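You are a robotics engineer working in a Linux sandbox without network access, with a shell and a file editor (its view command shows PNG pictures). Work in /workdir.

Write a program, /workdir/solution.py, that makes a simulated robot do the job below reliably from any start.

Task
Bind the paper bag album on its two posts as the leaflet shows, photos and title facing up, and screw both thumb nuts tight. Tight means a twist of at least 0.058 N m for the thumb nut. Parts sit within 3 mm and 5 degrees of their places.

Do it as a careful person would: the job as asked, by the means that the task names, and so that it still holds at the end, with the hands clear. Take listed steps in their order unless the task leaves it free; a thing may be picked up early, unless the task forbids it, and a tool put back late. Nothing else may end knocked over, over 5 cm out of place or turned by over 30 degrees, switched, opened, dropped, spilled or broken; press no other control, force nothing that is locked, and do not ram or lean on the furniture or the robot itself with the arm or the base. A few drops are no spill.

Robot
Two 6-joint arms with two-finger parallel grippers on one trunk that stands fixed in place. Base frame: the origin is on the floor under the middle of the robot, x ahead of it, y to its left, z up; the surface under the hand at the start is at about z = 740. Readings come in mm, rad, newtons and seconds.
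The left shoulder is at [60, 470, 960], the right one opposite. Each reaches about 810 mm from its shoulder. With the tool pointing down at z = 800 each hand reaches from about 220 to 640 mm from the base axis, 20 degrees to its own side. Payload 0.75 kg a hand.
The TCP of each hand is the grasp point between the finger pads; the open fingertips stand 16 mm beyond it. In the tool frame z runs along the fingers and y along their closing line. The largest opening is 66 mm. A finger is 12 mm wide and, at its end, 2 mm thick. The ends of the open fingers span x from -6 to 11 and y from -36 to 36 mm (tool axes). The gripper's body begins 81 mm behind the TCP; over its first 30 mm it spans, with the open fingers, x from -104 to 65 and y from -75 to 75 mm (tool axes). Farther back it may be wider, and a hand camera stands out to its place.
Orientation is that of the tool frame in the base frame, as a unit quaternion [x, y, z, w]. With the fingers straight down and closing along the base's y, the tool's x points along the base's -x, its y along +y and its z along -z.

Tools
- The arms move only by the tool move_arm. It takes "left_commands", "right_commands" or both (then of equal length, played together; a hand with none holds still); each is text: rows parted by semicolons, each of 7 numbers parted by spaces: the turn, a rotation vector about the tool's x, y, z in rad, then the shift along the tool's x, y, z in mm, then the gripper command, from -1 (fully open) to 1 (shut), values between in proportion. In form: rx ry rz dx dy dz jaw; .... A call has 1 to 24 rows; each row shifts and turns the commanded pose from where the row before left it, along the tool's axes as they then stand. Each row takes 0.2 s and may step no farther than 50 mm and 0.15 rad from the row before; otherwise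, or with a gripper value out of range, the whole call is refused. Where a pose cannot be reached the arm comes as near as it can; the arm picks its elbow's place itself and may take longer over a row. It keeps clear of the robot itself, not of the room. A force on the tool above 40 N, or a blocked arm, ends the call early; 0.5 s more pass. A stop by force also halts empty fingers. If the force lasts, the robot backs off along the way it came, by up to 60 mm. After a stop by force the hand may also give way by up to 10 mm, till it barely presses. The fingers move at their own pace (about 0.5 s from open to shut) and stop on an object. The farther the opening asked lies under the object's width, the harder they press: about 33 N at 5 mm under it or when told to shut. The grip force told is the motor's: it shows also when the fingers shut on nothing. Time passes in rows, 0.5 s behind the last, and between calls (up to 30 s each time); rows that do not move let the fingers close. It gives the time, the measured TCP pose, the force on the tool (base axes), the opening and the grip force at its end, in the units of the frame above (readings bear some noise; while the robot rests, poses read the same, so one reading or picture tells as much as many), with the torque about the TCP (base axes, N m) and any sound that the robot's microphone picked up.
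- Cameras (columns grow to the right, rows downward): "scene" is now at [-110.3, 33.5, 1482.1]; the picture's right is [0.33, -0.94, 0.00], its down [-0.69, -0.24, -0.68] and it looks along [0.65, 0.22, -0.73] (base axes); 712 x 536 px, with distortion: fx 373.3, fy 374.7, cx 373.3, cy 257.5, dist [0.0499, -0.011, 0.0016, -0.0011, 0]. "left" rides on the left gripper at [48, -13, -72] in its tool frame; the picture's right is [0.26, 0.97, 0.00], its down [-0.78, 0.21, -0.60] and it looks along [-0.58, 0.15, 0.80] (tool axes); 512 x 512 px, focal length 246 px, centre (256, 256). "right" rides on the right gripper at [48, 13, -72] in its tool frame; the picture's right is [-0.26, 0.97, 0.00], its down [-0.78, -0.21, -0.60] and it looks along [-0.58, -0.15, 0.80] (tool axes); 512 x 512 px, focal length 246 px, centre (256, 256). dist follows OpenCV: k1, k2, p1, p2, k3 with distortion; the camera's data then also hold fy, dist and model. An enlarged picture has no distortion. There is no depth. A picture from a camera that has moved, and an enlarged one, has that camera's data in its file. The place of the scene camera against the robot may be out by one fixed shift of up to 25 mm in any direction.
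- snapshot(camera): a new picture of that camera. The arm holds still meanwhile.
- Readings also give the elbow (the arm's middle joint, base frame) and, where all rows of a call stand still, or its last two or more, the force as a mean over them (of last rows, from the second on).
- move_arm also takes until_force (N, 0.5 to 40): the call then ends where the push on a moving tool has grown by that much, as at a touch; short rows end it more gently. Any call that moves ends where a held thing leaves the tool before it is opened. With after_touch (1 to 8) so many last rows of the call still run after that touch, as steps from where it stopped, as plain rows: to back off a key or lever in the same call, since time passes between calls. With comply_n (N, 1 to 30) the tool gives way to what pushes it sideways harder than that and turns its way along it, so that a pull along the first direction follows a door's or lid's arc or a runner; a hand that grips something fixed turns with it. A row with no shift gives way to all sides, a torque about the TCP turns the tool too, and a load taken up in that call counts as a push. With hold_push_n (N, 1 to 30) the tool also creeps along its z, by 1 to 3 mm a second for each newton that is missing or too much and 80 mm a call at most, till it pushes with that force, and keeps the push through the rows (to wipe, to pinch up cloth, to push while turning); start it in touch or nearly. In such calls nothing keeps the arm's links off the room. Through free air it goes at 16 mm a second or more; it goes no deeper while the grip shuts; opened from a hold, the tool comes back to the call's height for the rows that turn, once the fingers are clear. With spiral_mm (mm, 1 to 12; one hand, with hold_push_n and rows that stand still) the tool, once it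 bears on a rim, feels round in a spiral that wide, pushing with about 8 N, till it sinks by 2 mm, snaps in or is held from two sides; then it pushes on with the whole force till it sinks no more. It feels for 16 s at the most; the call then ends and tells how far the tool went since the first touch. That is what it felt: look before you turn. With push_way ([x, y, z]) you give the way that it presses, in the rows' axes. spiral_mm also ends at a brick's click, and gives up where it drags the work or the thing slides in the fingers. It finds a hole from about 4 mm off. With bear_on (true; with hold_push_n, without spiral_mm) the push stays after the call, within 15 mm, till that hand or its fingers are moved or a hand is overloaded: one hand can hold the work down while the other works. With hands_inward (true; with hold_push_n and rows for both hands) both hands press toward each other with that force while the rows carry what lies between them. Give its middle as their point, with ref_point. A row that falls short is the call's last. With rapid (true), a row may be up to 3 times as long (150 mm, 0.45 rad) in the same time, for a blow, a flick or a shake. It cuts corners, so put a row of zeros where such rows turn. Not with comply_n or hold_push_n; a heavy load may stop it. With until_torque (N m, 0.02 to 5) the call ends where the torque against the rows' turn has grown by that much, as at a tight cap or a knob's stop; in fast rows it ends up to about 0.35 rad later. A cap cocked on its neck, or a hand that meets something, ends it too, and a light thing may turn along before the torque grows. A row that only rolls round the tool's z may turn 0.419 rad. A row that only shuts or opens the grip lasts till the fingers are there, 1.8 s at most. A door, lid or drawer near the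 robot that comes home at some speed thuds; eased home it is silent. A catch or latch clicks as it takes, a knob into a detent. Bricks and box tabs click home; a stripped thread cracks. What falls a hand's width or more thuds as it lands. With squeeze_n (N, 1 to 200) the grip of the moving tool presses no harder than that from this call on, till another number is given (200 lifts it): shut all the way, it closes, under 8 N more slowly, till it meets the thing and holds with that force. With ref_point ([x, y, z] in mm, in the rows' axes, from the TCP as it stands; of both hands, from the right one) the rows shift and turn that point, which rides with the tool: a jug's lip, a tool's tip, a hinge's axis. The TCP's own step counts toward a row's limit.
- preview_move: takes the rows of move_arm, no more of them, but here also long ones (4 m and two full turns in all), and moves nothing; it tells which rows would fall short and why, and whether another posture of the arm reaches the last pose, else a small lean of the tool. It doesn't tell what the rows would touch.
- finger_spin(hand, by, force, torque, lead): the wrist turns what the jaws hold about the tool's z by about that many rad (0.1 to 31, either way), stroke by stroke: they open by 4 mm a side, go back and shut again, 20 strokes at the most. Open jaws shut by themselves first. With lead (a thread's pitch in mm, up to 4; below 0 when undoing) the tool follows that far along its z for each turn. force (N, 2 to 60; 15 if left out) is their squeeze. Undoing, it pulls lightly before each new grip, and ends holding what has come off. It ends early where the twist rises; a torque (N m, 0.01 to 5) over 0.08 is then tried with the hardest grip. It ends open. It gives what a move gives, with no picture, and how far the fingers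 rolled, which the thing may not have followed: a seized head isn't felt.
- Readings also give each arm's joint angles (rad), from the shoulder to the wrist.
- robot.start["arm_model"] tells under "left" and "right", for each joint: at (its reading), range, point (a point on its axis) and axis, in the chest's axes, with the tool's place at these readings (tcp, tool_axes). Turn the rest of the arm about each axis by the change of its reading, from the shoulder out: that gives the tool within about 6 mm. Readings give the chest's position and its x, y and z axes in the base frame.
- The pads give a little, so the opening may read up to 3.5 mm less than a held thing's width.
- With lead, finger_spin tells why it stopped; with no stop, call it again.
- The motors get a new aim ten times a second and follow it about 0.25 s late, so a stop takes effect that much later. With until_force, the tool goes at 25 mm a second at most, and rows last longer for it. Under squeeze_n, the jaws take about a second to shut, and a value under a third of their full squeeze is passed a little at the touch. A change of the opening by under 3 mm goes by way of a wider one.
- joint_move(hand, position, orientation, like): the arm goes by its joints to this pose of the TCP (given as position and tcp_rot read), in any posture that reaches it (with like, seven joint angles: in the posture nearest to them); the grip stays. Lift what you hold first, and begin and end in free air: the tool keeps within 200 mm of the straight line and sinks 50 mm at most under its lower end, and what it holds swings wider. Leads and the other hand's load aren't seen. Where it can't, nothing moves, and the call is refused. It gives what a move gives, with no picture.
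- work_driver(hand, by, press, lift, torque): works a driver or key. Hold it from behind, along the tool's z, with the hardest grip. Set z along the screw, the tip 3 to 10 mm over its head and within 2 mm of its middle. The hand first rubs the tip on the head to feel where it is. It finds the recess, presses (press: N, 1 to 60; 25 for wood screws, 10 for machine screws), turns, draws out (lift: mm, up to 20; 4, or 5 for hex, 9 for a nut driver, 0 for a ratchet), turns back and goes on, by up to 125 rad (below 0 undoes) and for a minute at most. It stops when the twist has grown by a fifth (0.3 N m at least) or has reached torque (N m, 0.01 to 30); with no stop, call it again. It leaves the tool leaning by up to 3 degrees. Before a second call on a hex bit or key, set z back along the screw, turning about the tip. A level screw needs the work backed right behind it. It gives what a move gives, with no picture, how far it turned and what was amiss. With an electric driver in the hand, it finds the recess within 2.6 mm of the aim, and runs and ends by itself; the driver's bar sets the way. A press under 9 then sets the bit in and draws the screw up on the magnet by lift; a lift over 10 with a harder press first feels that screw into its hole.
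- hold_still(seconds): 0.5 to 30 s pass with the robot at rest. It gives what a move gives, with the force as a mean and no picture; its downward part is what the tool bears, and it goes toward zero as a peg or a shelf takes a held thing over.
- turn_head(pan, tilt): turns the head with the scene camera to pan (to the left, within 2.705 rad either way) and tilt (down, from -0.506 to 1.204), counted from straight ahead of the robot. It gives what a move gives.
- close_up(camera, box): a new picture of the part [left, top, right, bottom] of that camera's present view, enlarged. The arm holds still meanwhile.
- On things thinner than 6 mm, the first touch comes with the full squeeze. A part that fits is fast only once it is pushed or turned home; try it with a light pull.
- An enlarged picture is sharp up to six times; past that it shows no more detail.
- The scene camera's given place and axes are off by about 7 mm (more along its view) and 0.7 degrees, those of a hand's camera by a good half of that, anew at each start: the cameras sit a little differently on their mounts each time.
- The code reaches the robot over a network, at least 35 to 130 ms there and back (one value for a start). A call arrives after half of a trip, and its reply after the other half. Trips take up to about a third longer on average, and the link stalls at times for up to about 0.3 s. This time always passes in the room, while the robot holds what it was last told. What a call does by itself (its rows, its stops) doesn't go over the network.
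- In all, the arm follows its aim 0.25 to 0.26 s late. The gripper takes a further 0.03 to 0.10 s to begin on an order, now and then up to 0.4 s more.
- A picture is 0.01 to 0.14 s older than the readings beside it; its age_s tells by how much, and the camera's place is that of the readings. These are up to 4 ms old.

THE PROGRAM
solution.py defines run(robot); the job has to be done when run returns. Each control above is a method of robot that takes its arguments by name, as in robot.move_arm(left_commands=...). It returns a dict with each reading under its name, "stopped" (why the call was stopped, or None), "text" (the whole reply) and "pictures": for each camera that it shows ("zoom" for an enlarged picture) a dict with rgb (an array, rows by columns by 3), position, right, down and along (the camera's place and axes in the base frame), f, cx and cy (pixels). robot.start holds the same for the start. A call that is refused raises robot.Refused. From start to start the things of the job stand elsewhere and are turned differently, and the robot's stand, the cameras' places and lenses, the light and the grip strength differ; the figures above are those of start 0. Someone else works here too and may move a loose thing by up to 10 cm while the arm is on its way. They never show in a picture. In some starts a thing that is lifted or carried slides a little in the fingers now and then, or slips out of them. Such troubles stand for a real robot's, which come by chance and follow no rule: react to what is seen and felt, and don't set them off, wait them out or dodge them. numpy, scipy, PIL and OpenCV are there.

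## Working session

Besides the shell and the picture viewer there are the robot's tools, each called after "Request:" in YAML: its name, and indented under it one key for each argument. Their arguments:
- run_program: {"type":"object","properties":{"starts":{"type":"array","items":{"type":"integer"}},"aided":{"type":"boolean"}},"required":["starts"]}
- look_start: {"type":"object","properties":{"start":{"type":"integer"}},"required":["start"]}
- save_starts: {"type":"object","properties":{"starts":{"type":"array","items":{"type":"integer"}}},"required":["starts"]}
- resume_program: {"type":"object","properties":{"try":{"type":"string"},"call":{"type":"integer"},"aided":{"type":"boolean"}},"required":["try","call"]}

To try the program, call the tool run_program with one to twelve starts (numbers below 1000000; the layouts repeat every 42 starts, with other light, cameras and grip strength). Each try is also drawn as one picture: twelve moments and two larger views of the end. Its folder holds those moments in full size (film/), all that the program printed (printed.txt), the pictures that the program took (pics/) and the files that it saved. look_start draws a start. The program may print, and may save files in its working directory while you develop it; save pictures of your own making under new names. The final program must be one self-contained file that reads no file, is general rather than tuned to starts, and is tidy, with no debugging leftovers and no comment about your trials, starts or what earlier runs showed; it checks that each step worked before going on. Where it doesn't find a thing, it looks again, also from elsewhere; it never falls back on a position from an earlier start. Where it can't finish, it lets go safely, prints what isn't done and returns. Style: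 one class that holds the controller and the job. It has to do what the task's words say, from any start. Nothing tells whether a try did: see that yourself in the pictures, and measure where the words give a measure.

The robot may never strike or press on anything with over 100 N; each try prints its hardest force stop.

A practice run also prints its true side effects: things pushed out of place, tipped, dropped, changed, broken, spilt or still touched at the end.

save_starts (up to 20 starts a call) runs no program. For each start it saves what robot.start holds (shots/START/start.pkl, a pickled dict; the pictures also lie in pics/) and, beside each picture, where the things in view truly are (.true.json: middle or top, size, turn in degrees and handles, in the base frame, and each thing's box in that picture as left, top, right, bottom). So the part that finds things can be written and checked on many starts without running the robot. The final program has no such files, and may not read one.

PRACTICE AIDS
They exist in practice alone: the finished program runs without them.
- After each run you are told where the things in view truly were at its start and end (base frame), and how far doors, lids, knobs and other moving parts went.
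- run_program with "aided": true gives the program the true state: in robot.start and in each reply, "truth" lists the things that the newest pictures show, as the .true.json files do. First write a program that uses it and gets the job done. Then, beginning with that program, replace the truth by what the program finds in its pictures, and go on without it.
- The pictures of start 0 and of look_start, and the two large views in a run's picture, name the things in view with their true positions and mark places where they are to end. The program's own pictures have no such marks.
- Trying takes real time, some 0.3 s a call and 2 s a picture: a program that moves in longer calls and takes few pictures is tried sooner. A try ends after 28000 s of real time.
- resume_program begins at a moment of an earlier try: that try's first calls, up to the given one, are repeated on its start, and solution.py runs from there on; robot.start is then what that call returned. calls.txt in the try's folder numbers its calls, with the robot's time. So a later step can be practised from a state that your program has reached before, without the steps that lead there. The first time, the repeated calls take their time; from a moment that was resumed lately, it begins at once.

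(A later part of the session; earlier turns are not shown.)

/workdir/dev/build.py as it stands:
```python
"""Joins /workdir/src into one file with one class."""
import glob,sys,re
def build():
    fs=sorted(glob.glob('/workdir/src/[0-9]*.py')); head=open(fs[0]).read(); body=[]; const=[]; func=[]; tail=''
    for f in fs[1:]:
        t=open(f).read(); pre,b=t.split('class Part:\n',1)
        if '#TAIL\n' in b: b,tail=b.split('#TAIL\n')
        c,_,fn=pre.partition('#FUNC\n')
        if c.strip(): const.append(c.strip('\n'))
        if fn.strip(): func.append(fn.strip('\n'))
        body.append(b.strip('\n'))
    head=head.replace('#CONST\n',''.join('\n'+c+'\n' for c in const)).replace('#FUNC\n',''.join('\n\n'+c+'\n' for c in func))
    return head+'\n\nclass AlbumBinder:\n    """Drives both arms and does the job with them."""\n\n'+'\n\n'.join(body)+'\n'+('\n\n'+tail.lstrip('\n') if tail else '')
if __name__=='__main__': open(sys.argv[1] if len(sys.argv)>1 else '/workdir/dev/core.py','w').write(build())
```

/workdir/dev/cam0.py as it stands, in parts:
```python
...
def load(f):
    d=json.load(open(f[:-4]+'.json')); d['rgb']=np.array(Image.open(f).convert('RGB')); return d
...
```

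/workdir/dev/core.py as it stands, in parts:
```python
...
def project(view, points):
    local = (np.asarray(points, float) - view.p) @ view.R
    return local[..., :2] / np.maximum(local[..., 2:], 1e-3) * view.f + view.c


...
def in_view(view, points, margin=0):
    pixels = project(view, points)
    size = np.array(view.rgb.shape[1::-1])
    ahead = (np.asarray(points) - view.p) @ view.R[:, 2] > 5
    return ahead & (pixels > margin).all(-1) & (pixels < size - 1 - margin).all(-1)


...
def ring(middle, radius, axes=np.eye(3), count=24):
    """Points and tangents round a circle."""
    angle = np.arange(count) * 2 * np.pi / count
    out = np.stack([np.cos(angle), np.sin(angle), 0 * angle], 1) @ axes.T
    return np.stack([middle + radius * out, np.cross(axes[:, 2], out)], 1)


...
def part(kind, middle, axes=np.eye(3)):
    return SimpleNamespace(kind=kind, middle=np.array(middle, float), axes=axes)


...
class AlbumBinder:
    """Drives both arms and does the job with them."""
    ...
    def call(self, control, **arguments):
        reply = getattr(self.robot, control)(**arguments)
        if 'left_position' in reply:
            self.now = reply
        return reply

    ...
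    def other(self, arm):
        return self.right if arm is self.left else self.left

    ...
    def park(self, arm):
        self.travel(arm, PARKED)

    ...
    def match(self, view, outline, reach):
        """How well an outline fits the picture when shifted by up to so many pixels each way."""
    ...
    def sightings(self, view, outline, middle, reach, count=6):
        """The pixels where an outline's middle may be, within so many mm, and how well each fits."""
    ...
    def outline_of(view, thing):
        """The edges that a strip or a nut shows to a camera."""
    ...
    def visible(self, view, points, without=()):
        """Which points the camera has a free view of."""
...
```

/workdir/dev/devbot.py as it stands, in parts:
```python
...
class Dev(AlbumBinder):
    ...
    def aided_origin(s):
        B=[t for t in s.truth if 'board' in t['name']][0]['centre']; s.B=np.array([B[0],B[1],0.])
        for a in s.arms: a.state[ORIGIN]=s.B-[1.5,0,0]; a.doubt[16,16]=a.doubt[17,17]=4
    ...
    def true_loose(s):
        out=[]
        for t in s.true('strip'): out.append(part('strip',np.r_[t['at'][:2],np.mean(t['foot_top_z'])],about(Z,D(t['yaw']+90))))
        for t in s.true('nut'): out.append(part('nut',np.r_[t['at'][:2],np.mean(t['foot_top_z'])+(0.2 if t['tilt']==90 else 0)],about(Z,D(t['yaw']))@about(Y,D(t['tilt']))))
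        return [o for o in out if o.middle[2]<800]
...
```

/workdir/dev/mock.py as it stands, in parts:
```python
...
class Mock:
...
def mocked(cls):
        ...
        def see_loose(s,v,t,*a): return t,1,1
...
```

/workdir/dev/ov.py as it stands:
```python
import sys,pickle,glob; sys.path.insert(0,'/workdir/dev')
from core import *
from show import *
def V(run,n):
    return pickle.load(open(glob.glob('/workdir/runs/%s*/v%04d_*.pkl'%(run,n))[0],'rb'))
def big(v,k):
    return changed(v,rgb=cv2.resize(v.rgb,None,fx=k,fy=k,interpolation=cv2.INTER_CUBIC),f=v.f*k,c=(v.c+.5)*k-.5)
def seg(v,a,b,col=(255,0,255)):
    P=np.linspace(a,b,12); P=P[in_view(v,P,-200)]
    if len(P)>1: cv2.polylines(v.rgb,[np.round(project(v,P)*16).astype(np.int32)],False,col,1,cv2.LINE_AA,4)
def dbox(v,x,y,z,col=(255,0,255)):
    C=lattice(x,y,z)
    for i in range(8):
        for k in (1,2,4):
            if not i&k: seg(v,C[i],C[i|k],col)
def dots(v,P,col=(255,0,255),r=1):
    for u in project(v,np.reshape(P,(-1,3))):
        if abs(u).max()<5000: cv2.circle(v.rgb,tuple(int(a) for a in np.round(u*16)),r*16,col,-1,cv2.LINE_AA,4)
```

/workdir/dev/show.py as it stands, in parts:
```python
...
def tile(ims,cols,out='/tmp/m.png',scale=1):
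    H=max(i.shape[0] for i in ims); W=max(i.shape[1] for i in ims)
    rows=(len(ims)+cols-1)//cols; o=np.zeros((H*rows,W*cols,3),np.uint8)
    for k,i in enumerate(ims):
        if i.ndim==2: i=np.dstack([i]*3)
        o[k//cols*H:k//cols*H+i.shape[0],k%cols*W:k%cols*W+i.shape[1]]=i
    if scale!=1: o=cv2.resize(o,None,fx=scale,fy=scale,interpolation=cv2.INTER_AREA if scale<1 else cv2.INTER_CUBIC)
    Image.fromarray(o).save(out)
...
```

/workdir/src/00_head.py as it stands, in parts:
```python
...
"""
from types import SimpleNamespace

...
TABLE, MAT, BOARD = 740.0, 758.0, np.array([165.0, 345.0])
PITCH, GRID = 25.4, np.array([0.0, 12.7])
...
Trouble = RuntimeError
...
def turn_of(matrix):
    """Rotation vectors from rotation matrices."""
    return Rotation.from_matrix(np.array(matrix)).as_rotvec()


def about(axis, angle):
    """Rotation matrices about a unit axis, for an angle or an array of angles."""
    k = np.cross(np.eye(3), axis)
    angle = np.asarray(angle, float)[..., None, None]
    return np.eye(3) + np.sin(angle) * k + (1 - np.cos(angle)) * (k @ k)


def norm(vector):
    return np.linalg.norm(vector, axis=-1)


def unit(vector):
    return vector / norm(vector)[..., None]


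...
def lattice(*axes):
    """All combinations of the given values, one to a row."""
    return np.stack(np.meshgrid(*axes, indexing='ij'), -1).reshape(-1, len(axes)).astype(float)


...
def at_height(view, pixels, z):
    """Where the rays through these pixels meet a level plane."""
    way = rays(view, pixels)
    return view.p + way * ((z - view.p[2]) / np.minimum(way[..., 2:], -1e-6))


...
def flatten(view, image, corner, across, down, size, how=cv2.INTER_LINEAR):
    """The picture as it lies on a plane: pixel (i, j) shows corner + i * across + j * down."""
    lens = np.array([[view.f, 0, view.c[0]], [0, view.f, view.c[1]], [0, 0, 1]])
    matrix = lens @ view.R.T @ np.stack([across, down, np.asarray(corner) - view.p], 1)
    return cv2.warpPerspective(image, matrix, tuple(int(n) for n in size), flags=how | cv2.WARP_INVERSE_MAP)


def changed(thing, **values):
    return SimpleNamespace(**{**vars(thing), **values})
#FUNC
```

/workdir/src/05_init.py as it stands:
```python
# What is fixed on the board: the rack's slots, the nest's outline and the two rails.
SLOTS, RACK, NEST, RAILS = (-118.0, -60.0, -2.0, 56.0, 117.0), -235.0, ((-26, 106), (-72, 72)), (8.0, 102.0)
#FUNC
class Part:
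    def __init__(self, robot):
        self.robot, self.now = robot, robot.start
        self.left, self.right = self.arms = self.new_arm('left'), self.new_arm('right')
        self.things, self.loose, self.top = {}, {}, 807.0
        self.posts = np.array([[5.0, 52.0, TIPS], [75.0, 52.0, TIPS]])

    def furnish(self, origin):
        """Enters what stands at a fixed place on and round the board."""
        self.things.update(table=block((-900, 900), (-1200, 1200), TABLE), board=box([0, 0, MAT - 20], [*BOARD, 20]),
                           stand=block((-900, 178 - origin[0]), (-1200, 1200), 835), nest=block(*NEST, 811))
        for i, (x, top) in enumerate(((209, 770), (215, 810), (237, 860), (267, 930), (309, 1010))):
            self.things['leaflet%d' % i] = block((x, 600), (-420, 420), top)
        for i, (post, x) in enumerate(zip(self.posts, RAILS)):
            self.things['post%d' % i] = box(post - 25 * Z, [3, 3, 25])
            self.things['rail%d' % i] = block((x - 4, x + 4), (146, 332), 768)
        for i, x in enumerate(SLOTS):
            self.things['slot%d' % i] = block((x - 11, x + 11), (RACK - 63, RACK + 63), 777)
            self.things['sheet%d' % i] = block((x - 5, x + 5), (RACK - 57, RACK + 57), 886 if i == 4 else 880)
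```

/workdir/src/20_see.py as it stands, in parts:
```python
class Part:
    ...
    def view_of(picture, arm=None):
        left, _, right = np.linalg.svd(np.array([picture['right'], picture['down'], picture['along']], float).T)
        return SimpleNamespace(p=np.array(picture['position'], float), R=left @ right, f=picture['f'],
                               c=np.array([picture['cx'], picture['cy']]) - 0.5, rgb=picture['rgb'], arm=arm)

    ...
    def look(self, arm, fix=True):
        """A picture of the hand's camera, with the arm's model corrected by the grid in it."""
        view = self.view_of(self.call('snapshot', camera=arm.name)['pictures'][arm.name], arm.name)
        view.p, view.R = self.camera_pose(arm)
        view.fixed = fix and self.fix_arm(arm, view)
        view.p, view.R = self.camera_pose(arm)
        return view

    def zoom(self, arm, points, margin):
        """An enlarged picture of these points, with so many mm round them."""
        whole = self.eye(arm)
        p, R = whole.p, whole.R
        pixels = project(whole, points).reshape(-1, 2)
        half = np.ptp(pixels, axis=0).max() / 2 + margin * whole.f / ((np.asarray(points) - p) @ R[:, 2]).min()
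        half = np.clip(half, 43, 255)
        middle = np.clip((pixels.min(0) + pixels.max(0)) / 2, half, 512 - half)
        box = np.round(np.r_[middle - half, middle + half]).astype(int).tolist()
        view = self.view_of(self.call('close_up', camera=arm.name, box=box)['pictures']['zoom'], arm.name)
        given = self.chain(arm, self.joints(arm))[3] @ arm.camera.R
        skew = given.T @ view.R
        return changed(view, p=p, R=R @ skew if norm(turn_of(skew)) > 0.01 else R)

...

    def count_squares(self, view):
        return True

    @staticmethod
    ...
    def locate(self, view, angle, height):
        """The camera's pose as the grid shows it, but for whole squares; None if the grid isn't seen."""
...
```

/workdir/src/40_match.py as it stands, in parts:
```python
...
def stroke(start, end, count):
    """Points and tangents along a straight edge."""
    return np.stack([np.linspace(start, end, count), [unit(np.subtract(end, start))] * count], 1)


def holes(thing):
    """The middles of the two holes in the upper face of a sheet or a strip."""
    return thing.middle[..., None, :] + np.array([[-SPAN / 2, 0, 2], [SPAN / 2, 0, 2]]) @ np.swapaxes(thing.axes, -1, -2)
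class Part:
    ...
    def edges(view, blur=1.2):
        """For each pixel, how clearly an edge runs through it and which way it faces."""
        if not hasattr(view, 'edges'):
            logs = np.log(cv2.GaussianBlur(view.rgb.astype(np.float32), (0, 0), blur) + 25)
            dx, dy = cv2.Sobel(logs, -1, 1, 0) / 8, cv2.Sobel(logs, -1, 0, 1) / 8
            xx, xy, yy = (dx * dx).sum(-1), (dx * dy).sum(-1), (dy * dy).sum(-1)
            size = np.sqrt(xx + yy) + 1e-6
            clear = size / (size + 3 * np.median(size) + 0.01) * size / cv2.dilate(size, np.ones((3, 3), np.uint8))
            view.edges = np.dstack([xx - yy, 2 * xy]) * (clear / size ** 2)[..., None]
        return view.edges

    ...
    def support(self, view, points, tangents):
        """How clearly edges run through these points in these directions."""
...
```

View /tmp/m.png

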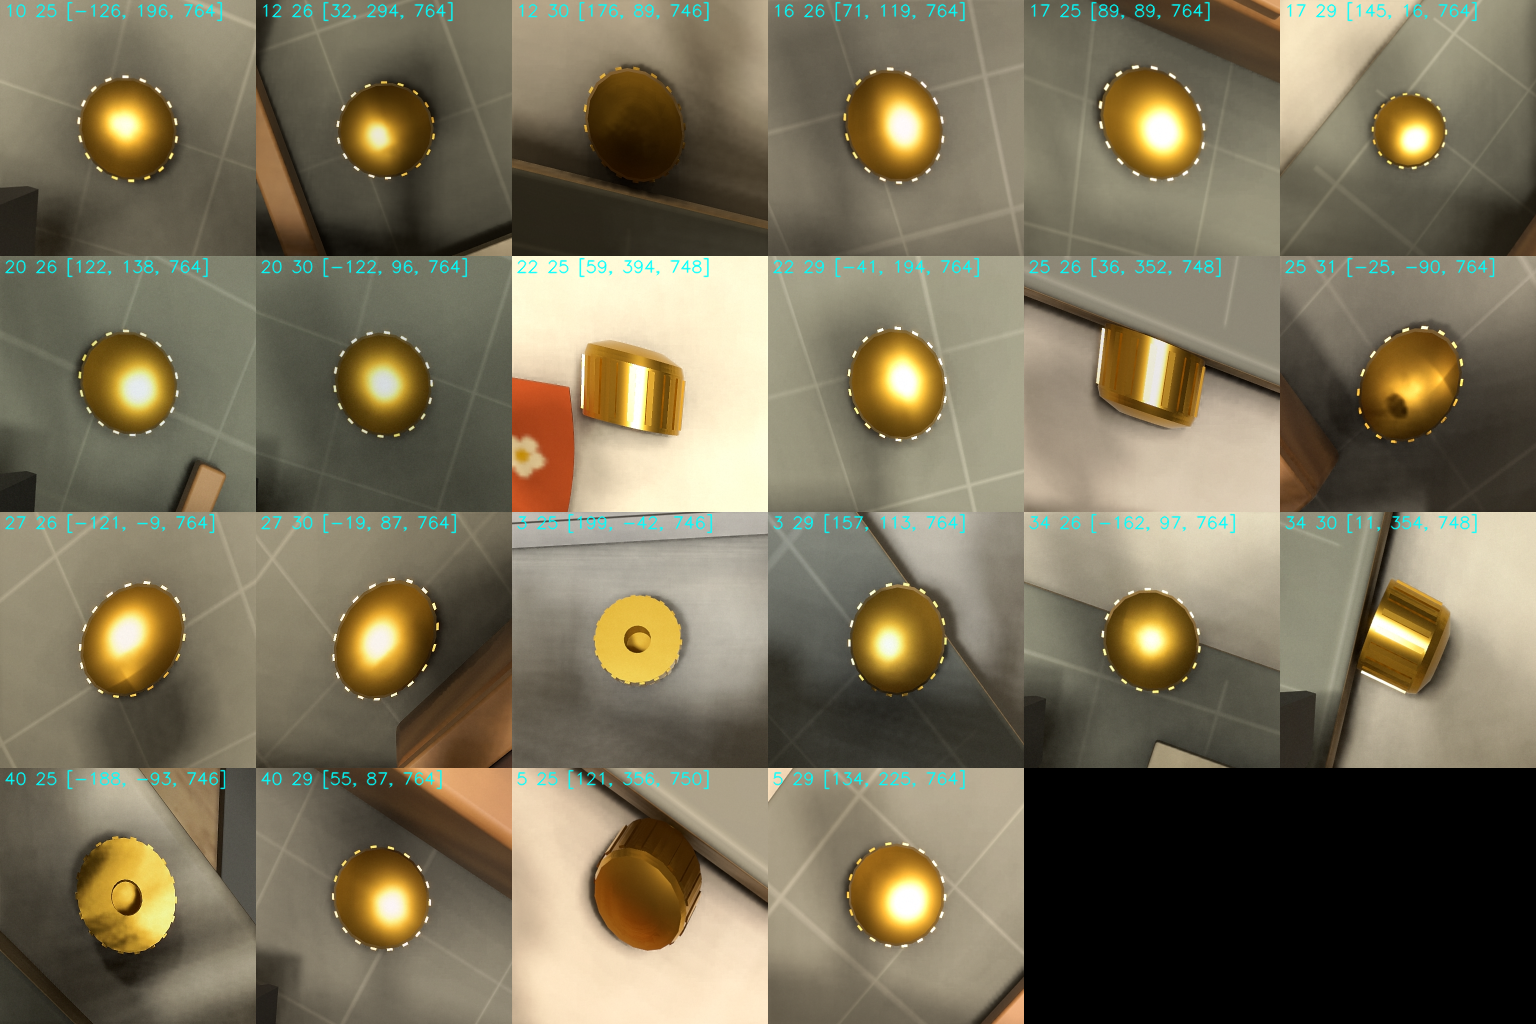

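```bash
cd /workdir; python3 - <<'E'
import re
p='src/20_see.py'; s=open(p).read()
s=s.replace('''    def count_squares(self, view):
        return True
''','''    def slide_camera(self, view, shifts):
        """Of these level shifts of a camera, the one by which the board, the nest and the rails fit its
        picture best; with the fit, and the best fit of any shift that is not next to it."""
        edges = [rectangle(*np.outer(BOARD, [-1, 1]), MAT, 12), rectangle(*NEST, 803, 6),
                 rectangle((-18, 98), (-64, 64), 807, 6)]
        edges = np.vstack(edges + [rectangle((x - 4, x + 4), RAIL_ENDS, 768, 12) for x in RAILS])
        fits = np.concatenate([self.support(view, edges[:, 0] - some[:, None], edges[:, 1]).mean(1)
                               for some in np.array_split(shifts, len(shifts) // 500 + 1)])
        best = fits.argmax()
        return shifts[best], fits[best], fits[norm(shifts - shifts[best]) > 20].max()

    def count_squares(self, view):
        """Shifts a located camera by whole squares of the grid to its true place; tells whether that is clear."""
        shift, fit, second = self.slide_camera(shrunk(view, 2), lattice(range(-3, 4), range(-3, 4), [0]) * PITCH)
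        view.p = view.p + shift
        return fit > 1.1 * second
''')
open(p,'w').write(s)
p='src/00_head.py'; s=open(p).read()
s=s.replace('''def changed(thing, **values):
    return SimpleNamespace(**{**vars(thing), **values})
''','''def changed(thing, **values):
    return SimpleNamespace(**{**vars(thing), **values})


def shrunk(view, factor):
    """The same view with a coarser picture."""
    rgb = cv2.resize(view.rgb, None, fx=1 / factor, fy=1 / factor, interpolation=cv2.INTER_AREA)
    return changed(view, rgb=rgb, f=view.f / factor, c=(view.c + 0.5) / factor - 0.5, edges=None)
''')
open(p,'w').write(s)
p='src/40_match.py'; s=open(p).read()
s=s.replace("if not hasattr(view, 'edges'):","if view.edges is None:")
s=s.replace('''def holes(thing):''','''def rectangle(x, y, z, spacing):
    """Points and tangents round a level rectangle."""
    ends = np.array([[x[i], y[j], z] for i, j in ((0, 0), (1, 0), (1, 1), (0, 1), (0, 0))], float)
    return np.vstack([stroke(a, b, int(norm(b - a) / spacing) + 3)[1:-1] for a, b in zip(ends, ends[1:])])


def holes(thing):''')
open(p,'w').write(s)
p='src/20_see.py'; s=open(p).read()
s=s.replace("""- 0.5, rgb=picture['rgb'], arm=arm)""","""- 0.5, rgb=picture['rgb'], arm=arm,
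                               edges=None)""")
open(p,'w').write(s)
p='src/05_init.py'; s=open(p).read()
s=s.replace("""SLOTS, RACK, NEST, RAILS = (-118.0, -60.0, -2.0, 56.0, 117.0), -235.0, ((-26, 106), (-72, 72)), (8.0, 102.0)""","""SLOTS, RACK, NEST = (-118.0, -60.0, -2.0, 56.0, 117.0), -235.0, ((-26, 106), (-72, 72))
RAILS, RAIL_ENDS = (8.0, 102.0), (146, 332)""").replace("(146, 332), 768)","RAIL_ENDS, 768)")
open(p,'w').write(s)
E
python3 dev/build.py
cat > /tmp/t3.py <<'E'
import sys,glob,pickle,time,os; sys.path.insert(0,'/workdir/dev'); os.chdir('/tmp')
from mock import *
from devbot import *
from ov import *
ims=[]
for d in sorted(glob.glob('/workdir/runs/024_*')):
    n=int(d.split('start')[1]); b=mocked(Dev)(Mock(n)); b.aided_origin()
    ld=lambda f: changed(pickle.load(open(f,'rb')),edges=None)
    w=ld(glob.glob(d+'/v*_wide.pkl')[0]); T=[ld(f) for f in sorted(glob.glob(d+'/v*_tile.pkl'))]
    t0=time.time()
    sh,fit,sec=b.slide_camera(shrunk(w,2.5),-lattice(np.arange(330,620,4),np.arange(-250,350,4),[0]))
    t1=time.time()
    v=changed(T[1],p=T[1].p+sh)
    g=b.locate(v,0.035,35)
    if g is None: print(n,'noloc',-sh-b.B,fit,sec); continue
    s2,f2,sec2=b.slide_camera(shrunk(g,2),lattice(range(-3,4),range(-3,4),[0])*PITCH); g.p=g.p+s2
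    print(n,-sh-b.B,'%.2f %.2f'%(fit,sec),'| score %.0f share %.2f'%(g.score,g.share),s2,'%.2f %.2f'%(f2,sec2),'B err',w.p-g.p-b.B,np.degrees(turn_of(g.R@w.R.T)),'%.1f %.1f'%(t1-t0,time.time()-t1))
    if n in (3,40):
      for t in T:
        t=changed(t,p=g.p,R=g.R,rgb=t.rgb.copy())
        dots(t,np.vstack([rectangle(*np.outer(BOARD, [-1, 1]), MAT, 12), rectangle(*NEST, 803, 6),rectangle((-18, 98), (-64, 64), 807, 6)]+[rectangle((x - 4, x + 4), RAIL_ENDS, 768, 12) for x in RAILS])[:,0]); ims.append(t.rgb)
tile(ims,3,scale=0.8)
E
python3 /tmp/t3.py
```

```text
10 [19. -8.  0.] 0.51 0.46 | score 419 share 0.88 [25.4  0.   0. ] 0.46 0.35 B err [-1.12 -1.73 18.14] [0.39 0.34 0.66] 0.5 0.1
12 [9. 6. 0.] 0.50 0.42 | score 474 share 0.95 [0. 0. 0.] 0.41 0.32 B err [ 6.53  8.92 -2.2 ] [ 0.03 -0.01  0.12] 0.4 0.1
16 [ 13. -18.   0.] 0.50 0.41 | score 413 share 0.86 [25.4  0.   0. ] 0.43 0.33 B err [ 0.78 -8.42  8.68] [0.27 0.28 0.5 ] 0.6 0.1
17 [7. 4. 0.] 0.52 0.44 | score 454 share 0.95 [0. 0. 0.] 0.39 0.30 B err [ 4.3  10.23  3.21] [ 0.1  -0.07  0.39] 0.5 0.1
20 [-11.  14.   0.] 0.48 0.41 | score 431 share 0.92 [-25.4   0.    0. ] 0.41 0.32 B err [0.91 9.4  7.79] [ 0.23 -0.41 -0.71] 0.5 0.1
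22 [-5.  8.  0.] 0.46 0.39 | score 411 share 0.86 [ 0.  25.4  0. ] 0.39 0.30 B err [ 0.48 -7.14  5.41] [-0.49 -0.58 -0.61] 0.5 0.1
25 [13.  8.  0.] 0.46 0.38 | score 343 share 0.84 [25.4 25.4  0. ] 0.37 0.28 B err [-4.04 -7.44 16.34] [-0.87  0.15  0.04] 0.5 0.1
27 [  5. -10.   0.] 0.49 0.42 | score 402 share 0.82 [25.4  0.   0. ] 0.43 0.33 B err [-9.56 -6.45 19.25] [ 0.26 -0.04  0.39] 0.4 0.1
3 [25.  6.  0.] 0.48 0.41 | score 373 share 0.88 [25.4  0.   0. ] 0.39 0.31 B err [6.28 7.54 5.14] [-0.32  0.63  0.56] 0.5 0.1
34 [17.  6.  0.] 0.52 0.42 | score 417 share 0.94 [0. 0. 0.] 0.36 0.28 B err [ 8.32 -3.01  3.59] [-0.47  0.3   0.04] 0.5 0.1
40 [-13.  -4.   0.] 0.43 0.37 | score 428 share 0.87 [0. 0. 0.] 0.38 0.29 B err [-14.55   3.21  19.25] [ 0.91 -0.8  -0.27] 0.5 0.1
5 [15.  2.  0.] 0.45 0.40 | score 360 share 0.85 [25.4  0.   0. ] 0.36 0.27 B err [ 1.02  7.63 13.62] [-0.15  0.06  0.79] 0.6 0.1
```

View /tmp/m.png

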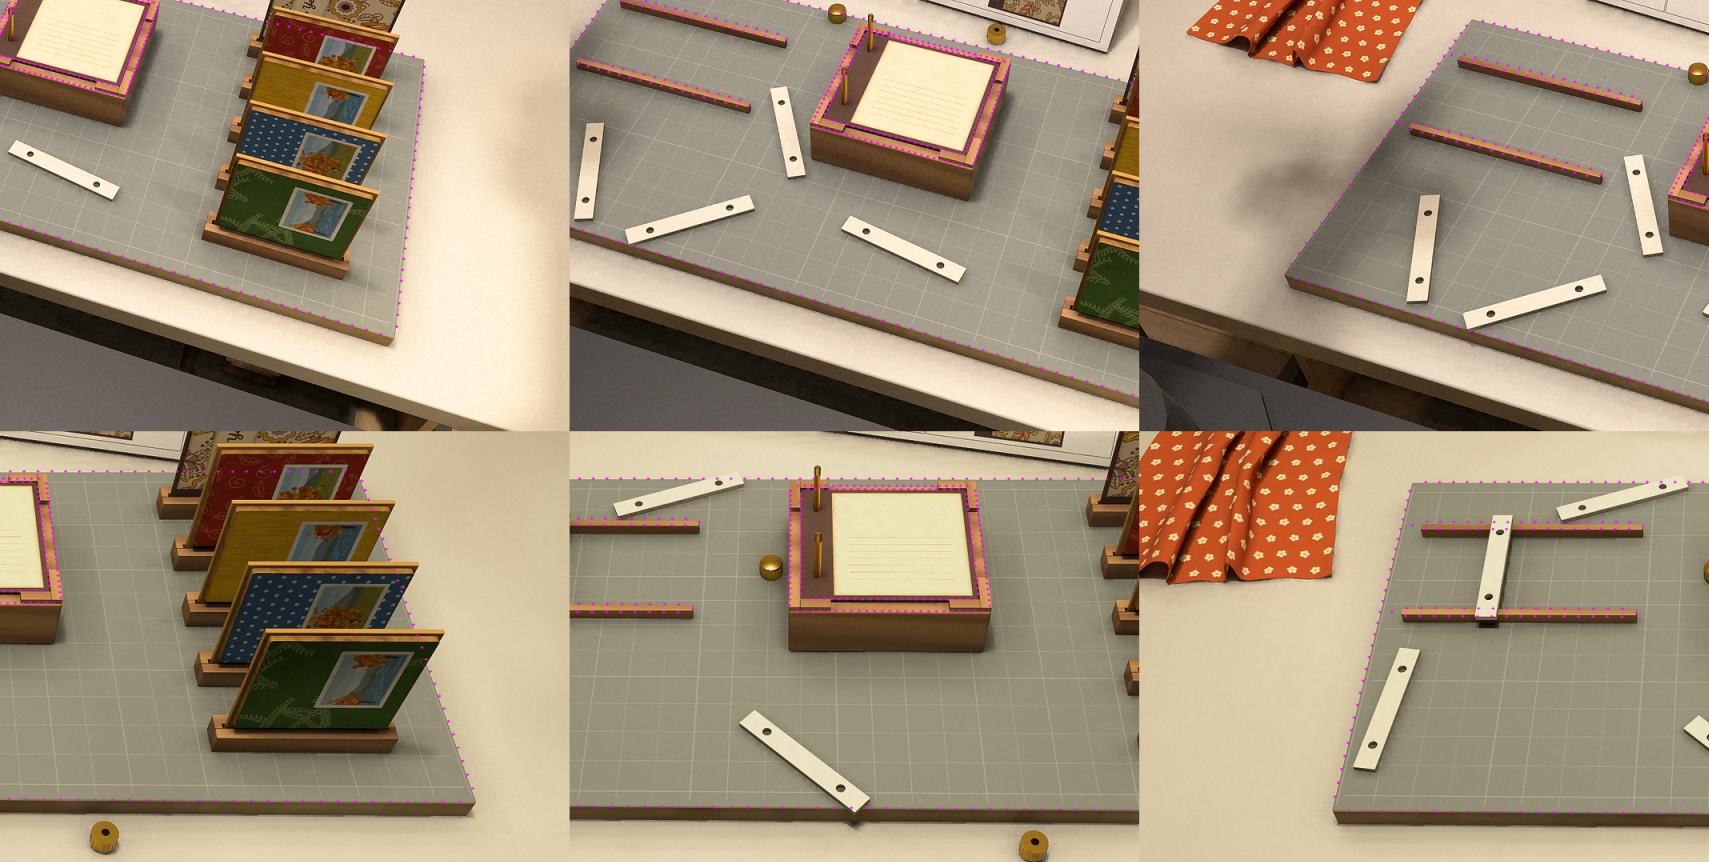

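```bash
cd /workdir; sed -i 's/(146, 332)/(141, 330)/' src/05_init.py; python3 dev/build.py
cat > dev/d24.py <<'E'
import sys,glob,pickle,time,os; sys.path.insert(0,'/workdir/dev'); os.chdir('/tmp')
from mock import *
from devbot import *
from ov import *
def ld(f): return changed(pickle.load(open(f,'rb')),edges=None)
def data(only=None,run='024'):
  for d in sorted(glob.glob('/workdir/runs/%s_*'%run),key=lambda d:int(d.split('start')[1])):
    n=int(d.split('start')[1])
    if only and n not in only: continue
    b=mocked(Dev)(Mock(n)); b.aided_origin(); b.furnish(b.B); b.say=lambda *a:None; b.see_loose=lambda *a,b=b,**k:AlbumBinder.see_loose(b,*a,**k)
    T=[ld(f) for f in sorted(glob.glob(d+'/v*_tile.pkl'))]
    g=b.locate(changed(T[1],p=T[1].p-b.B),0.035,35); AlbumBinder.count_squares(b,g)
    T=[changed(t,p=g.p,R=g.R,mat_tint=g.mat_tint) for t in T]
    H=[ld(f) for f in sorted(glob.glob(d+'/v*_left.pkl')+glob.glob(d+'/v*_right.pkl'))]
    yield n,d,b,T,H
E
cat > /tmp/t4.py <<'E'
import sys; sys.path.insert(0,'/workdir/dev')
from d24 import *
for n,d,b,T,H in data():
    o=[]
    def col(P,r=2):
        for t in T:
            if in_view(t,P,10):
                u,v=np.round(project(t,P)).astype(int); L=np.log(t.rgb[v-r:v+r+1,u-r:u+r+1].reshape(-1,3)+8.); return np.r_[np.median(L[:,[0,2]]-L[:,1:2],0)-t.mat_tint,np.median(L[:,1])]
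    print(n,'mat',col(np.array([-100,60,758.]))[2].round(2),'nuts',*[col(t.middle,7) for t in b.true_loose() if t.kind=='nut'],'strip',col([t for t in b.true_loose() if t.kind=='strip'][0].middle+2*Z),'wood',col(np.array([-26,0,780.])),col(np.array([8,190,767.]),1),'pages',*[col(np.array([x-4,-200,860.])) for x in SLOTS[:4]])
E
python3 /tmp/t4.py
```

```text
3 mat 5.09 nuts [ 0.29 -1.    4.71] [ 0.27 -0.99  4.71] strip [ 0.02 -0.    5.5 ] wood [ 0.3  -0.35  4.3 ] [ 0.26 -0.29  5.02] pages [-0.27 -0.81  4.04] [-0.35  0.31  4.04] [ 0.28 -1.53  4.57] [ 1.11 -0.35  3.43]
5 mat 5.05 nuts [ 0.33 -1.15  4.32] [ 0.28 -1.05  4.67] strip [-0.01  0.    5.46] wood [ 0.3  -0.37  4.23] [ 0.25 -0.26  4.98] pages [-0.28 -0.83  3.78] [-0.36  0.32  3.76] [ 0.27 -1.51  4.41] [ 1.13 -0.33  3.3 ]
10 mat 5.12 nuts [ 0.13 -0.58  5.34] strip [-0.01 -0.    5.55] wood [ 0.29 -0.35  4.29] [ 0.25 -0.27  5.06] pages [-0.3  -0.76  3.74] [-0.37  0.34  3.91] [ 0.27 -1.42  4.49] [ 1.12 -0.34  3.37]
12 mat 5.04 nuts [ 0.3  -1.08  4.5 ] [ 0.28 -0.81  4.72] strip [ 0.03 -0.01  5.49] wood [ 0.29 -0.36  4.23] [ 0.28 -0.29  4.99] pages [-0.27 -0.81  3.78] [-0.38  0.35  3.87] [ 0.26 -1.46  4.47] [ 1.13 -0.35  3.33]
16 mat 5.04 nuts [ 0.26 -0.99  4.74] strip [ 0.02 -0.02  5.51] wood [ 0.29 -0.33  4.22] [ 0.25 -0.25  4.94] pages [-0.3  -0.78  3.74] [-0.37  0.35  3.87] [ 0.25 -1.32  4.48] [ 1.13 -0.34  3.3 ]
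17 mat 5.02 nuts [ 0.27 -1.    4.65] [ 0.29 -0.9   4.84] strip [ 0.03 -0.01  5.48] wood [ 0.28 -0.34  4.2 ] [ 0.25 -0.26  4.96] pages [-0.23 -0.84  3.69] [-0.37  0.31  3.74] [ 0.26 -1.45  4.38] [ 1.12 -0.37  3.26]
20 mat 4.93 nuts [ 0.28 -1.06  4.57] [ 0.16 -0.61  5.25] strip [ 0.05 -0.02  5.4 ] wood [ 0.29 -0.36  4.11] [ 0.26 -0.28  4.93] pages [-0.28 -0.75  3.66] [-0.38  0.33  3.74] [ 0.28 -1.51  4.29] [ 1.15 -0.33  3.18]
22 mat 5.09 nuts [ 0.3  -1.04  4.72] [ 0.23 -0.89  5.06] strip [0.   0.01 5.55] wood [ 0.28 -0.35  4.3 ] [ 0.28 -0.35  5.04] pages [-0.26 -0.78  3.87] [-0.39  0.32  3.97] [ 0.27 -1.49  4.54] [ 1.13 -0.33  3.37]
25 mat 5.02 nuts [ 0.24 -0.88  4.75] [ 0.23 -0.82  5.02] strip [0.01 0.   5.45] wood [ 0.29 -0.36  4.19] [ 0.25 -0.27  4.96] pages [-0.27 -0.78  3.81] [-0.36  0.33  3.89] [ 0.27 -1.49  4.45] [ 1.17 -0.37  3.26]
27 mat 5.14 nuts [ 0.01 -0.26  5.51] [ 0.19 -0.83  5.18] strip [-0.02  0.03  5.51] wood [ 0.29 -0.35  4.3 ] [ 0.29 -0.35  5.06] pages [-0.28 -0.76  3.87] [-0.35  0.32  3.97] [ 0.27 -1.51  4.53] [ 1.12 -0.33  3.4 ]
34 mat 4.77 nuts [ 0.09 -0.53  5.46] [ 0.3  -1.    4.45] strip [ 0.02 -0.01  5.52] wood [ 0.28 -0.35  4.23] [ 0.25 -0.24  5.  ] pages [-0.26 -0.79  3.71] [-0.39  0.33  3.85] [ 0.27 -1.48  4.39] [ 1.15 -0.31  3.26]
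40 mat 5.05 nuts [ 0.27 -0.99  4.79] [ 0.26 -1.01  4.79] strip [ 0.01 -0.    5.45] wood [ 0.3  -0.37  4.2 ] [ 0.27 -0.29  5.02] pages [-0.27 -0.8   3.53] [-0.39  0.31  3.74] [ 0.26 -1.56  4.36] [ 1.13 -0.32  3.26]
```

```bash
cd /workdir; cat > src/45_survey.py <<'E'
# The pages in the order of the leaflet, each with its red and blue against its green, beyond the mat's.
PAGES = {'red': (1.13, -0.34), 'green': (-0.28, -0.8), 'yellow': (0.27, -1.5), 'blue': (-0.37, 0.33)}
#FUNC
def tint_of(view):
    """For each pixel, the logs of its red and blue over its green, beyond those of the mat."""
    logs = np.log(cv2.GaussianBlur(view.rgb.astype(np.float32), (0, 0), 1.0) + 8)
    return (logs[..., [0, 2]] - logs[..., 1:2] - view.mat_tint).astype(np.float32)


def disc(diameter):
    return cv2.getStructuringElement(cv2.MORPH_ELLIPSE, (int(diameter) | 1,) * 2)


def lying_height(axis):
    """How high a nut's middle is over what it rests on."""
    return max(radius * norm(axis[:2]) - z * axis[2] for z, radius in NUT_SHAPE)
class Part:
    # ------------------------------------------------------ finding the things

    def scene(self, points):
        """An enlarged picture of the scene camera that shows these points."""
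        pixels, size = project(self.head, points), self.head.rgb.shape[1::-1]
        window = np.clip(np.r_[pixels.min(0) - 4, pixels.max(0) + 4], 0, [*size, *size]).round().astype(int)
        view = self.view_of(self.call('close_up', camera='scene', box=window.tolist())['pictures']['zoom'])
        return changed(self.head, rgb=view.rgb, f=view.f, c=view.c, edges=None)

    def find_board(self):
        """Finds the board, and the scene camera's place over it."""
        for pan in (None, 0.0, 0.35, -0.35):
            if pan is not None:
                self.call('turn_head', pan=pan, tilt=0.8)
            self.head = told = self.view_of(self.call('snapshot', camera='scene')['pictures']['scene'])
            wide = shrunk(self.scene(lattice([200, 750], [-480, 600], [MAT])), 2.5)
            shift, _ = self.slide_camera(wide, -lattice(np.arange(330, 620, 4), np.arange(-300, 350, 4), [0]))
            self.head = changed(told, p=told.p + shift)
            found = self.locate(self.scene(lattice([-205, 205], [-115, 155], [MAT])), 0.035, 35)
            if found is not None and self.count_squares(found):
                self.head = changed(told, p=found.p, R=found.R, mat_tint=found.mat_tint)
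                return (told.p - found.p - shift) * [0.5, 0.5, 0]
        raise Trouble('the board was not found')

    def order_of_slots(self):
        """The rack's slots in the order in which their sheets are bound."""
        view = self.scene(lattice([-130, 130], [RACK - 60, RACK + 60], [760, 890]))
        patches = np.array([lattice([x - 4], RACK + np.arange(15, 46, 5), np.arange(850, 871, 5)) for x in SLOTS[:4]])
        seen = np.median(cv2.remap(tint_of(view), project(view, patches).astype(np.float32), None, cv2.INTER_LINEAR), 1)
        order = [int(norm(seen - tint).argmin()) for tint in PAGES.values()]
        if len(set(order)) < 4:
            raise Trouble('the four pages were not told apart')
        return order + [4]

    def brass(self, view):
        """The pixels at the middles of the brass blobs that are about as large as a nut."""
        tint, grain = tint_of(view), self.grain(view)
        mask = (tint[..., 1] + 1.3 * tint[..., 0] < -0.25) & (tint[..., 1] < -0.5) & (tint[..., 0] > 0.05)
        mask = cv2.morphologyEx(mask.astype(np.uint8), cv2.MORPH_CLOSE, disc(2 / grain))
        middles = []
        for contour in cv2.findContours(mask, cv2.RETR_EXTERNAL, cv2.CHAIN_APPROX_SIMPLE)[0]:
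            middle, sides, _ = cv2.minAreaRect(contour)
            sides = np.array(sides) * ((at_height(view, middle, MAT) - view.p) @ view.R[:, 2]) / view.f
            if sides.min() > 4.5 and 11 < sides.max() < 38:
                middles.append(middle)
        return np.reshape(middles, (-1, 2))

    @staticmethod
    def grain(view):
        """The size of a pixel on the mat, in the middle of the picture."""
        return min(norm(at_height(view, np.array(view.rgb.shape[1::-1]) / 2, MAT) - view.p), 1000) / view.f

    def floors(self, view, pixel, height):
        """The places on the album, the mat or the table where a thing so high may be if it shows at a pixel."""
        on_album, on_mat, on_table = [at_height(view, pixel, z + height) for z in (self.top, MAT, TABLE)]
        beyond_mat = [(abs(place[:2]) - BOARD).max() for place in (on_mat, on_table)]
        fits = [(abs(on_album[:2] - [40, 0]) < [62, 70]).all() and norm(self.posts - on_album)[..., None].min() > 9 - height,
                beyond_mat[0] < 3, 3 < beyond_mat[1] < 90]
        return [place for place, fit in zip((on_album, on_mat, on_table), fits) if fit]

    def spot_nuts(self, view):
        for pixel in self.brass(view):
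            for place in self.floors(view, pixel, NUT[2]):
                if self.visible(view, place[None] + 6 * Z, [*self.loose, 'board'])[0]:
                    yield part('nut', place), 0.5
                    break

    def spot_strips(self, view):
        """Strips by their two holes: dark spots in white."""
        step, spots = 0.7, lattice(np.arange(-230, 231, 10), np.arange(-410, 431, 10), [MAT + 4])
        spots = spots[in_view(view, spots) & (norm(spots - view.p) < 2.5 * (view.p[2] - MAT))]
        if not len(spots):
            return
        corner, size = spots.min(0) - [10, 10, 0], np.ptp(spots, axis=0)[:2] / step + 30
        grey, tint = [flatten(view, image, corner, step * X, step * Y, size)
                      for image in (np.log(view.rgb.astype(np.float32).mean(-1) + 12), norm(tint_of(view)))]
        grey = cv2.GaussianBlur(grey, (0, 0), 1.0)
        dark = cv2.GaussianBlur(np.minimum(cv2.morphologyEx(grey, cv2.MORPH_BLACKHAT, disc(10 / step)), 0.5), (0, 0), 2.5)
        pale = cv2.GaussianBlur((tint < 0.3).astype(np.float32), (0, 0), 5) > 0.6
        v, u = np.nonzero((dark >= cv2.dilate(dark, disc(8 / step))) & (dark > 0.12) & pale)
        points = corner + np.c_[u, v, 0 * u] * step
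        points = points[self.visible(view, points + 10 * Z, [*self.loose, 'board'])]
        for i, j in zip(*np.nonzero(np.triu(abs(norm(points - points[:, None]) - 74) < 14))):
            pixels = project(view, points[[i, j]])
            middles = self.floors(view, pixels.mean(0), 4) + [at_height(view, pixels.mean(0), 772.0)]
            fits = []
            for middle in middles:
                ends = at_height(view, pixels, middle[2])
                along = ends[1] - ends[0]
                on_rails = abs(ends[:, 0].mean() - np.mean(RAILS)) < 15 and abs(along[0]) > 55 and middle[1] > RAIL_ENDS[0]
                if abs(norm(along) - SPAN) < 3 and (middle[2] == 772) == on_rails:
                    strip = part('strip', ends.mean(0) - 2 * Z, about(Z, np.arctan2(along[1], along[0])))
                    fits.append(self.see_loose(view, strip, 2, 0.03, [*self.loose, 'rail0', 'rail1']))
            strip, fit, share = max(fits, key=lambda found: found[1], default=(None, 0, 0))
            if fit > 0.42 and share > 0.4:
                yield strip, fit * share

    def note_loose(self, view):
        """Enters the loose strips and nuts that a picture shows."""
        for thing, worth in [*self.spot_strips(view), *self.spot_nuts(view)]:
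            thing.worth = worth
            same = [name for name, other in self.loose.items() if other.kind == thing.kind
                    and norm(other.middle - thing.middle) < (12 if thing.kind == 'strip' else 26)]
            if not same or self.loose[same[0]].worth < worth:
                self.loose[same[0] if same else '%s%d' % (thing.kind, next(self.numbers))] = thing

    def survey(self):
        """Finds the loose things anew with the scene camera."""
        for arm in self.arms:
            self.park(arm)
        self.loose = {name: thing for name, thing in self.loose.items()
                      if not self.visible(self.head, thing.middle[None], [name])[0]}
        for y in (-250, 20, 290):
            self.note_loose(self.scene(lattice([-205, 205], [y - 135, y + 135], [745])))

    def see_nut(self, view, nut):
        """How a nut lies, by its outline and its hole in a close picture; None if it isn't there."""
        pixels = self.brass(view)
        if not len(pixels):
            return None
        pixel = pixels[norm(pixels - project(view, nut.middle)).argmin()]
        coarse = shrunk(view, max(0.25 / self.grain(view), 1))
        pixel = (pixel - view.c) / view.f * coarse.f + coarse.c

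        def fitted(floor, tilt, heading):
            axes = about(Z, heading) @ about(Y, tilt)
            guess = part('nut', at_height(coarse, pixel, floor + lying_height(axes[:, 2])), axes)
            seen, fit = self.sightings(coarse, self.outline_of(coarse, guess), guess.middle, 4, 1)
            if not len(fit):
                return 0.0, floor, tilt, heading, guess
            guess.middle = at_height(coarse, seen[0], guess.middle[2])
            mouth = guess.middle - NUT[2] * axes[:, 2]
            if unit(view.p - mouth) @ axes[:, 2] < -0.4:
                fit += 0.4 * (self.match(coarse, ring(mouth, 2.6, axes), 2).max() - 0.3)
            return fit[0] * (1 if abs(np.sin(2 * tilt)) < 0.01 else 0.9), floor, tilt, heading, guess

        poses = np.vstack([[[0, 0], [np.pi, 0]], lattice(np.radians([30, 50, 70, 90, 115, 145]), np.arange(24) * np.pi / 12)])
        floors = [place[2] - NUT[2] for place in self.floors(coarse, pixel, NUT[2])]
        best = max((fitted(floor, *pose) for floor in floors for pose in poses), key=lambda found: found[0], default=[0])
        if best[0] < 0.3:
            return None
        if abs(np.sin(best[2])) > 0.01:
            tilts = [0] if abs(np.cos(best[2])) < 0.01 else np.arange(-2, 3) * 0.08
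            best = max((fitted(best[1], *pose) for pose in best[2:4] + lattice(tilts, np.arange(-3, 4) * 0.05)),
                       key=lambda found: found[0])
        return changed(nut, middle=best[4].middle, axes=best[4].axes, worth=1 + best[0])
E
python3 - <<'E'
p='/workdir/src/20_see.py'; s=open(p).read()
s=s.replace('''picture best; with the fit, and the best fit of any shift that is not next to it."""''','''picture best, and whether it does so clearly."""''')
s=s.replace('''        return shifts[best], fits[best], fits[norm(shifts - shifts[best]) > 20].max()''','''        second = fits[norm(shifts - shifts[best]) > 20].max()
        return shifts[best], fits[best] - second > 0.15 * (fits[best] - np.median(fits))''')
s=s.replace('''shift, fit, second = self''','shift, clear = self').replace("return fit > 1.1 * second","return clear")
open(p,'w').write(s)
p='/workdir/src/00_head.py'; s=open(p).read()
s=s.replace("from types import","from itertools import count\nfrom types import"); open(p,'w').write(s)
p='/workdir/src/05_init.py'; s=open(p).read()
s=s.replace("        self.posts =","        self.head, self.numbers = None, count()\n        self.posts ="); open(p,'w').write(s)
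E
grep -n "count\b" src/*.py | head -30
```

```text
src/00_head.py:6:from itertools import count
src/05_init.py:10:        self.head, self.numbers = None, count()
src/10_arm.py:111:            count = int(max(norm(ends[1] - ends[0]) / 47, norm(turn_of(axes[0].T @ axes[1])) / 0.14)) + 1
src/10_arm.py:112:            steps = np.linspace(last, aim, count + 1)
src/10_arm.py:114:            for i in range(count):
src/10_arm.py:134:        count = int(cost[-1]) + 1
src/10_arm.py:135:        shares = np.r_[0.4, np.ones(count - 1), 0.4] if count > 1 else np.ones(1)
src/10_arm.py:150:    def line(self, arm, start, end, count=24):
src/10_arm.py:152:        share = np.linspace(0, 1, count + 1)[1:, None]
src/30_plan.py:178:        middle, chance, count = points.mean(0), np.random.default_rng(1), 6000
src/30_plan.py:179:        side = unit(toward + chance.normal(0, leeway / 2, (count, 3)) * chance.random((count, 1)))
src/30_plan.py:180:        span = distance * chance.uniform(0.95, 1.4, count)
src/30_plan.py:181:        sight = unit(rays(arm.camera, chance.uniform([150, 60], [362, 360], (count, 2))))
src/30_plan.py:182:        axes = frame(-side, chance.normal(size=(count, 3))) @ frame(sight, Y).transpose(0, 2, 1)
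src/40_match.py:5:def ring(middle, radius, axes=np.eye(3), count=24):
src/40_match.py:7:    angle = np.arange(count) * 2 * np.pi / count
src/40_match.py:12:def stroke(start, end, count):
src/40_match.py:14:    return np.stack([np.linspace(start, end, count), [unit(np.subtract(end, start))] * count], 1)
src/40_match.py:53:    def sightings(self, view, outline, middle, reach, count=6):
src/40_match.py:60:        best = np.argsort(-score[v, u])[:count]
src/40_match.py:71:        rim = ring(tip - Z, POST, count=20)
src/40_match.py:73:        count = int(np.clip(slope * min(length, 14) * 2, 1, 14))
src/40_match.py:74:        parts = [ring(tip, 1.45, count=10), rim[((rim[:, 0] - tip) @ toward < 0.3) | (slope < 0.25)]]
src/40_match.py:75:        return np.vstack(parts + [stroke(tip + out - 1.5 * Z, tip + out - min(length, 14) * Z, count)
src/50_grip.py:49:        first, count = thing.axes, 2 if thing.kind == 'strip' else 36
src/50_grip.py:51:            first, count = frame(first[:, 2], np.cross(Z, first[:, 2])), 2
src/50_grip.py:52:        alike = first @ about(Z, np.arange(count) * 2 * np.pi / count)
```

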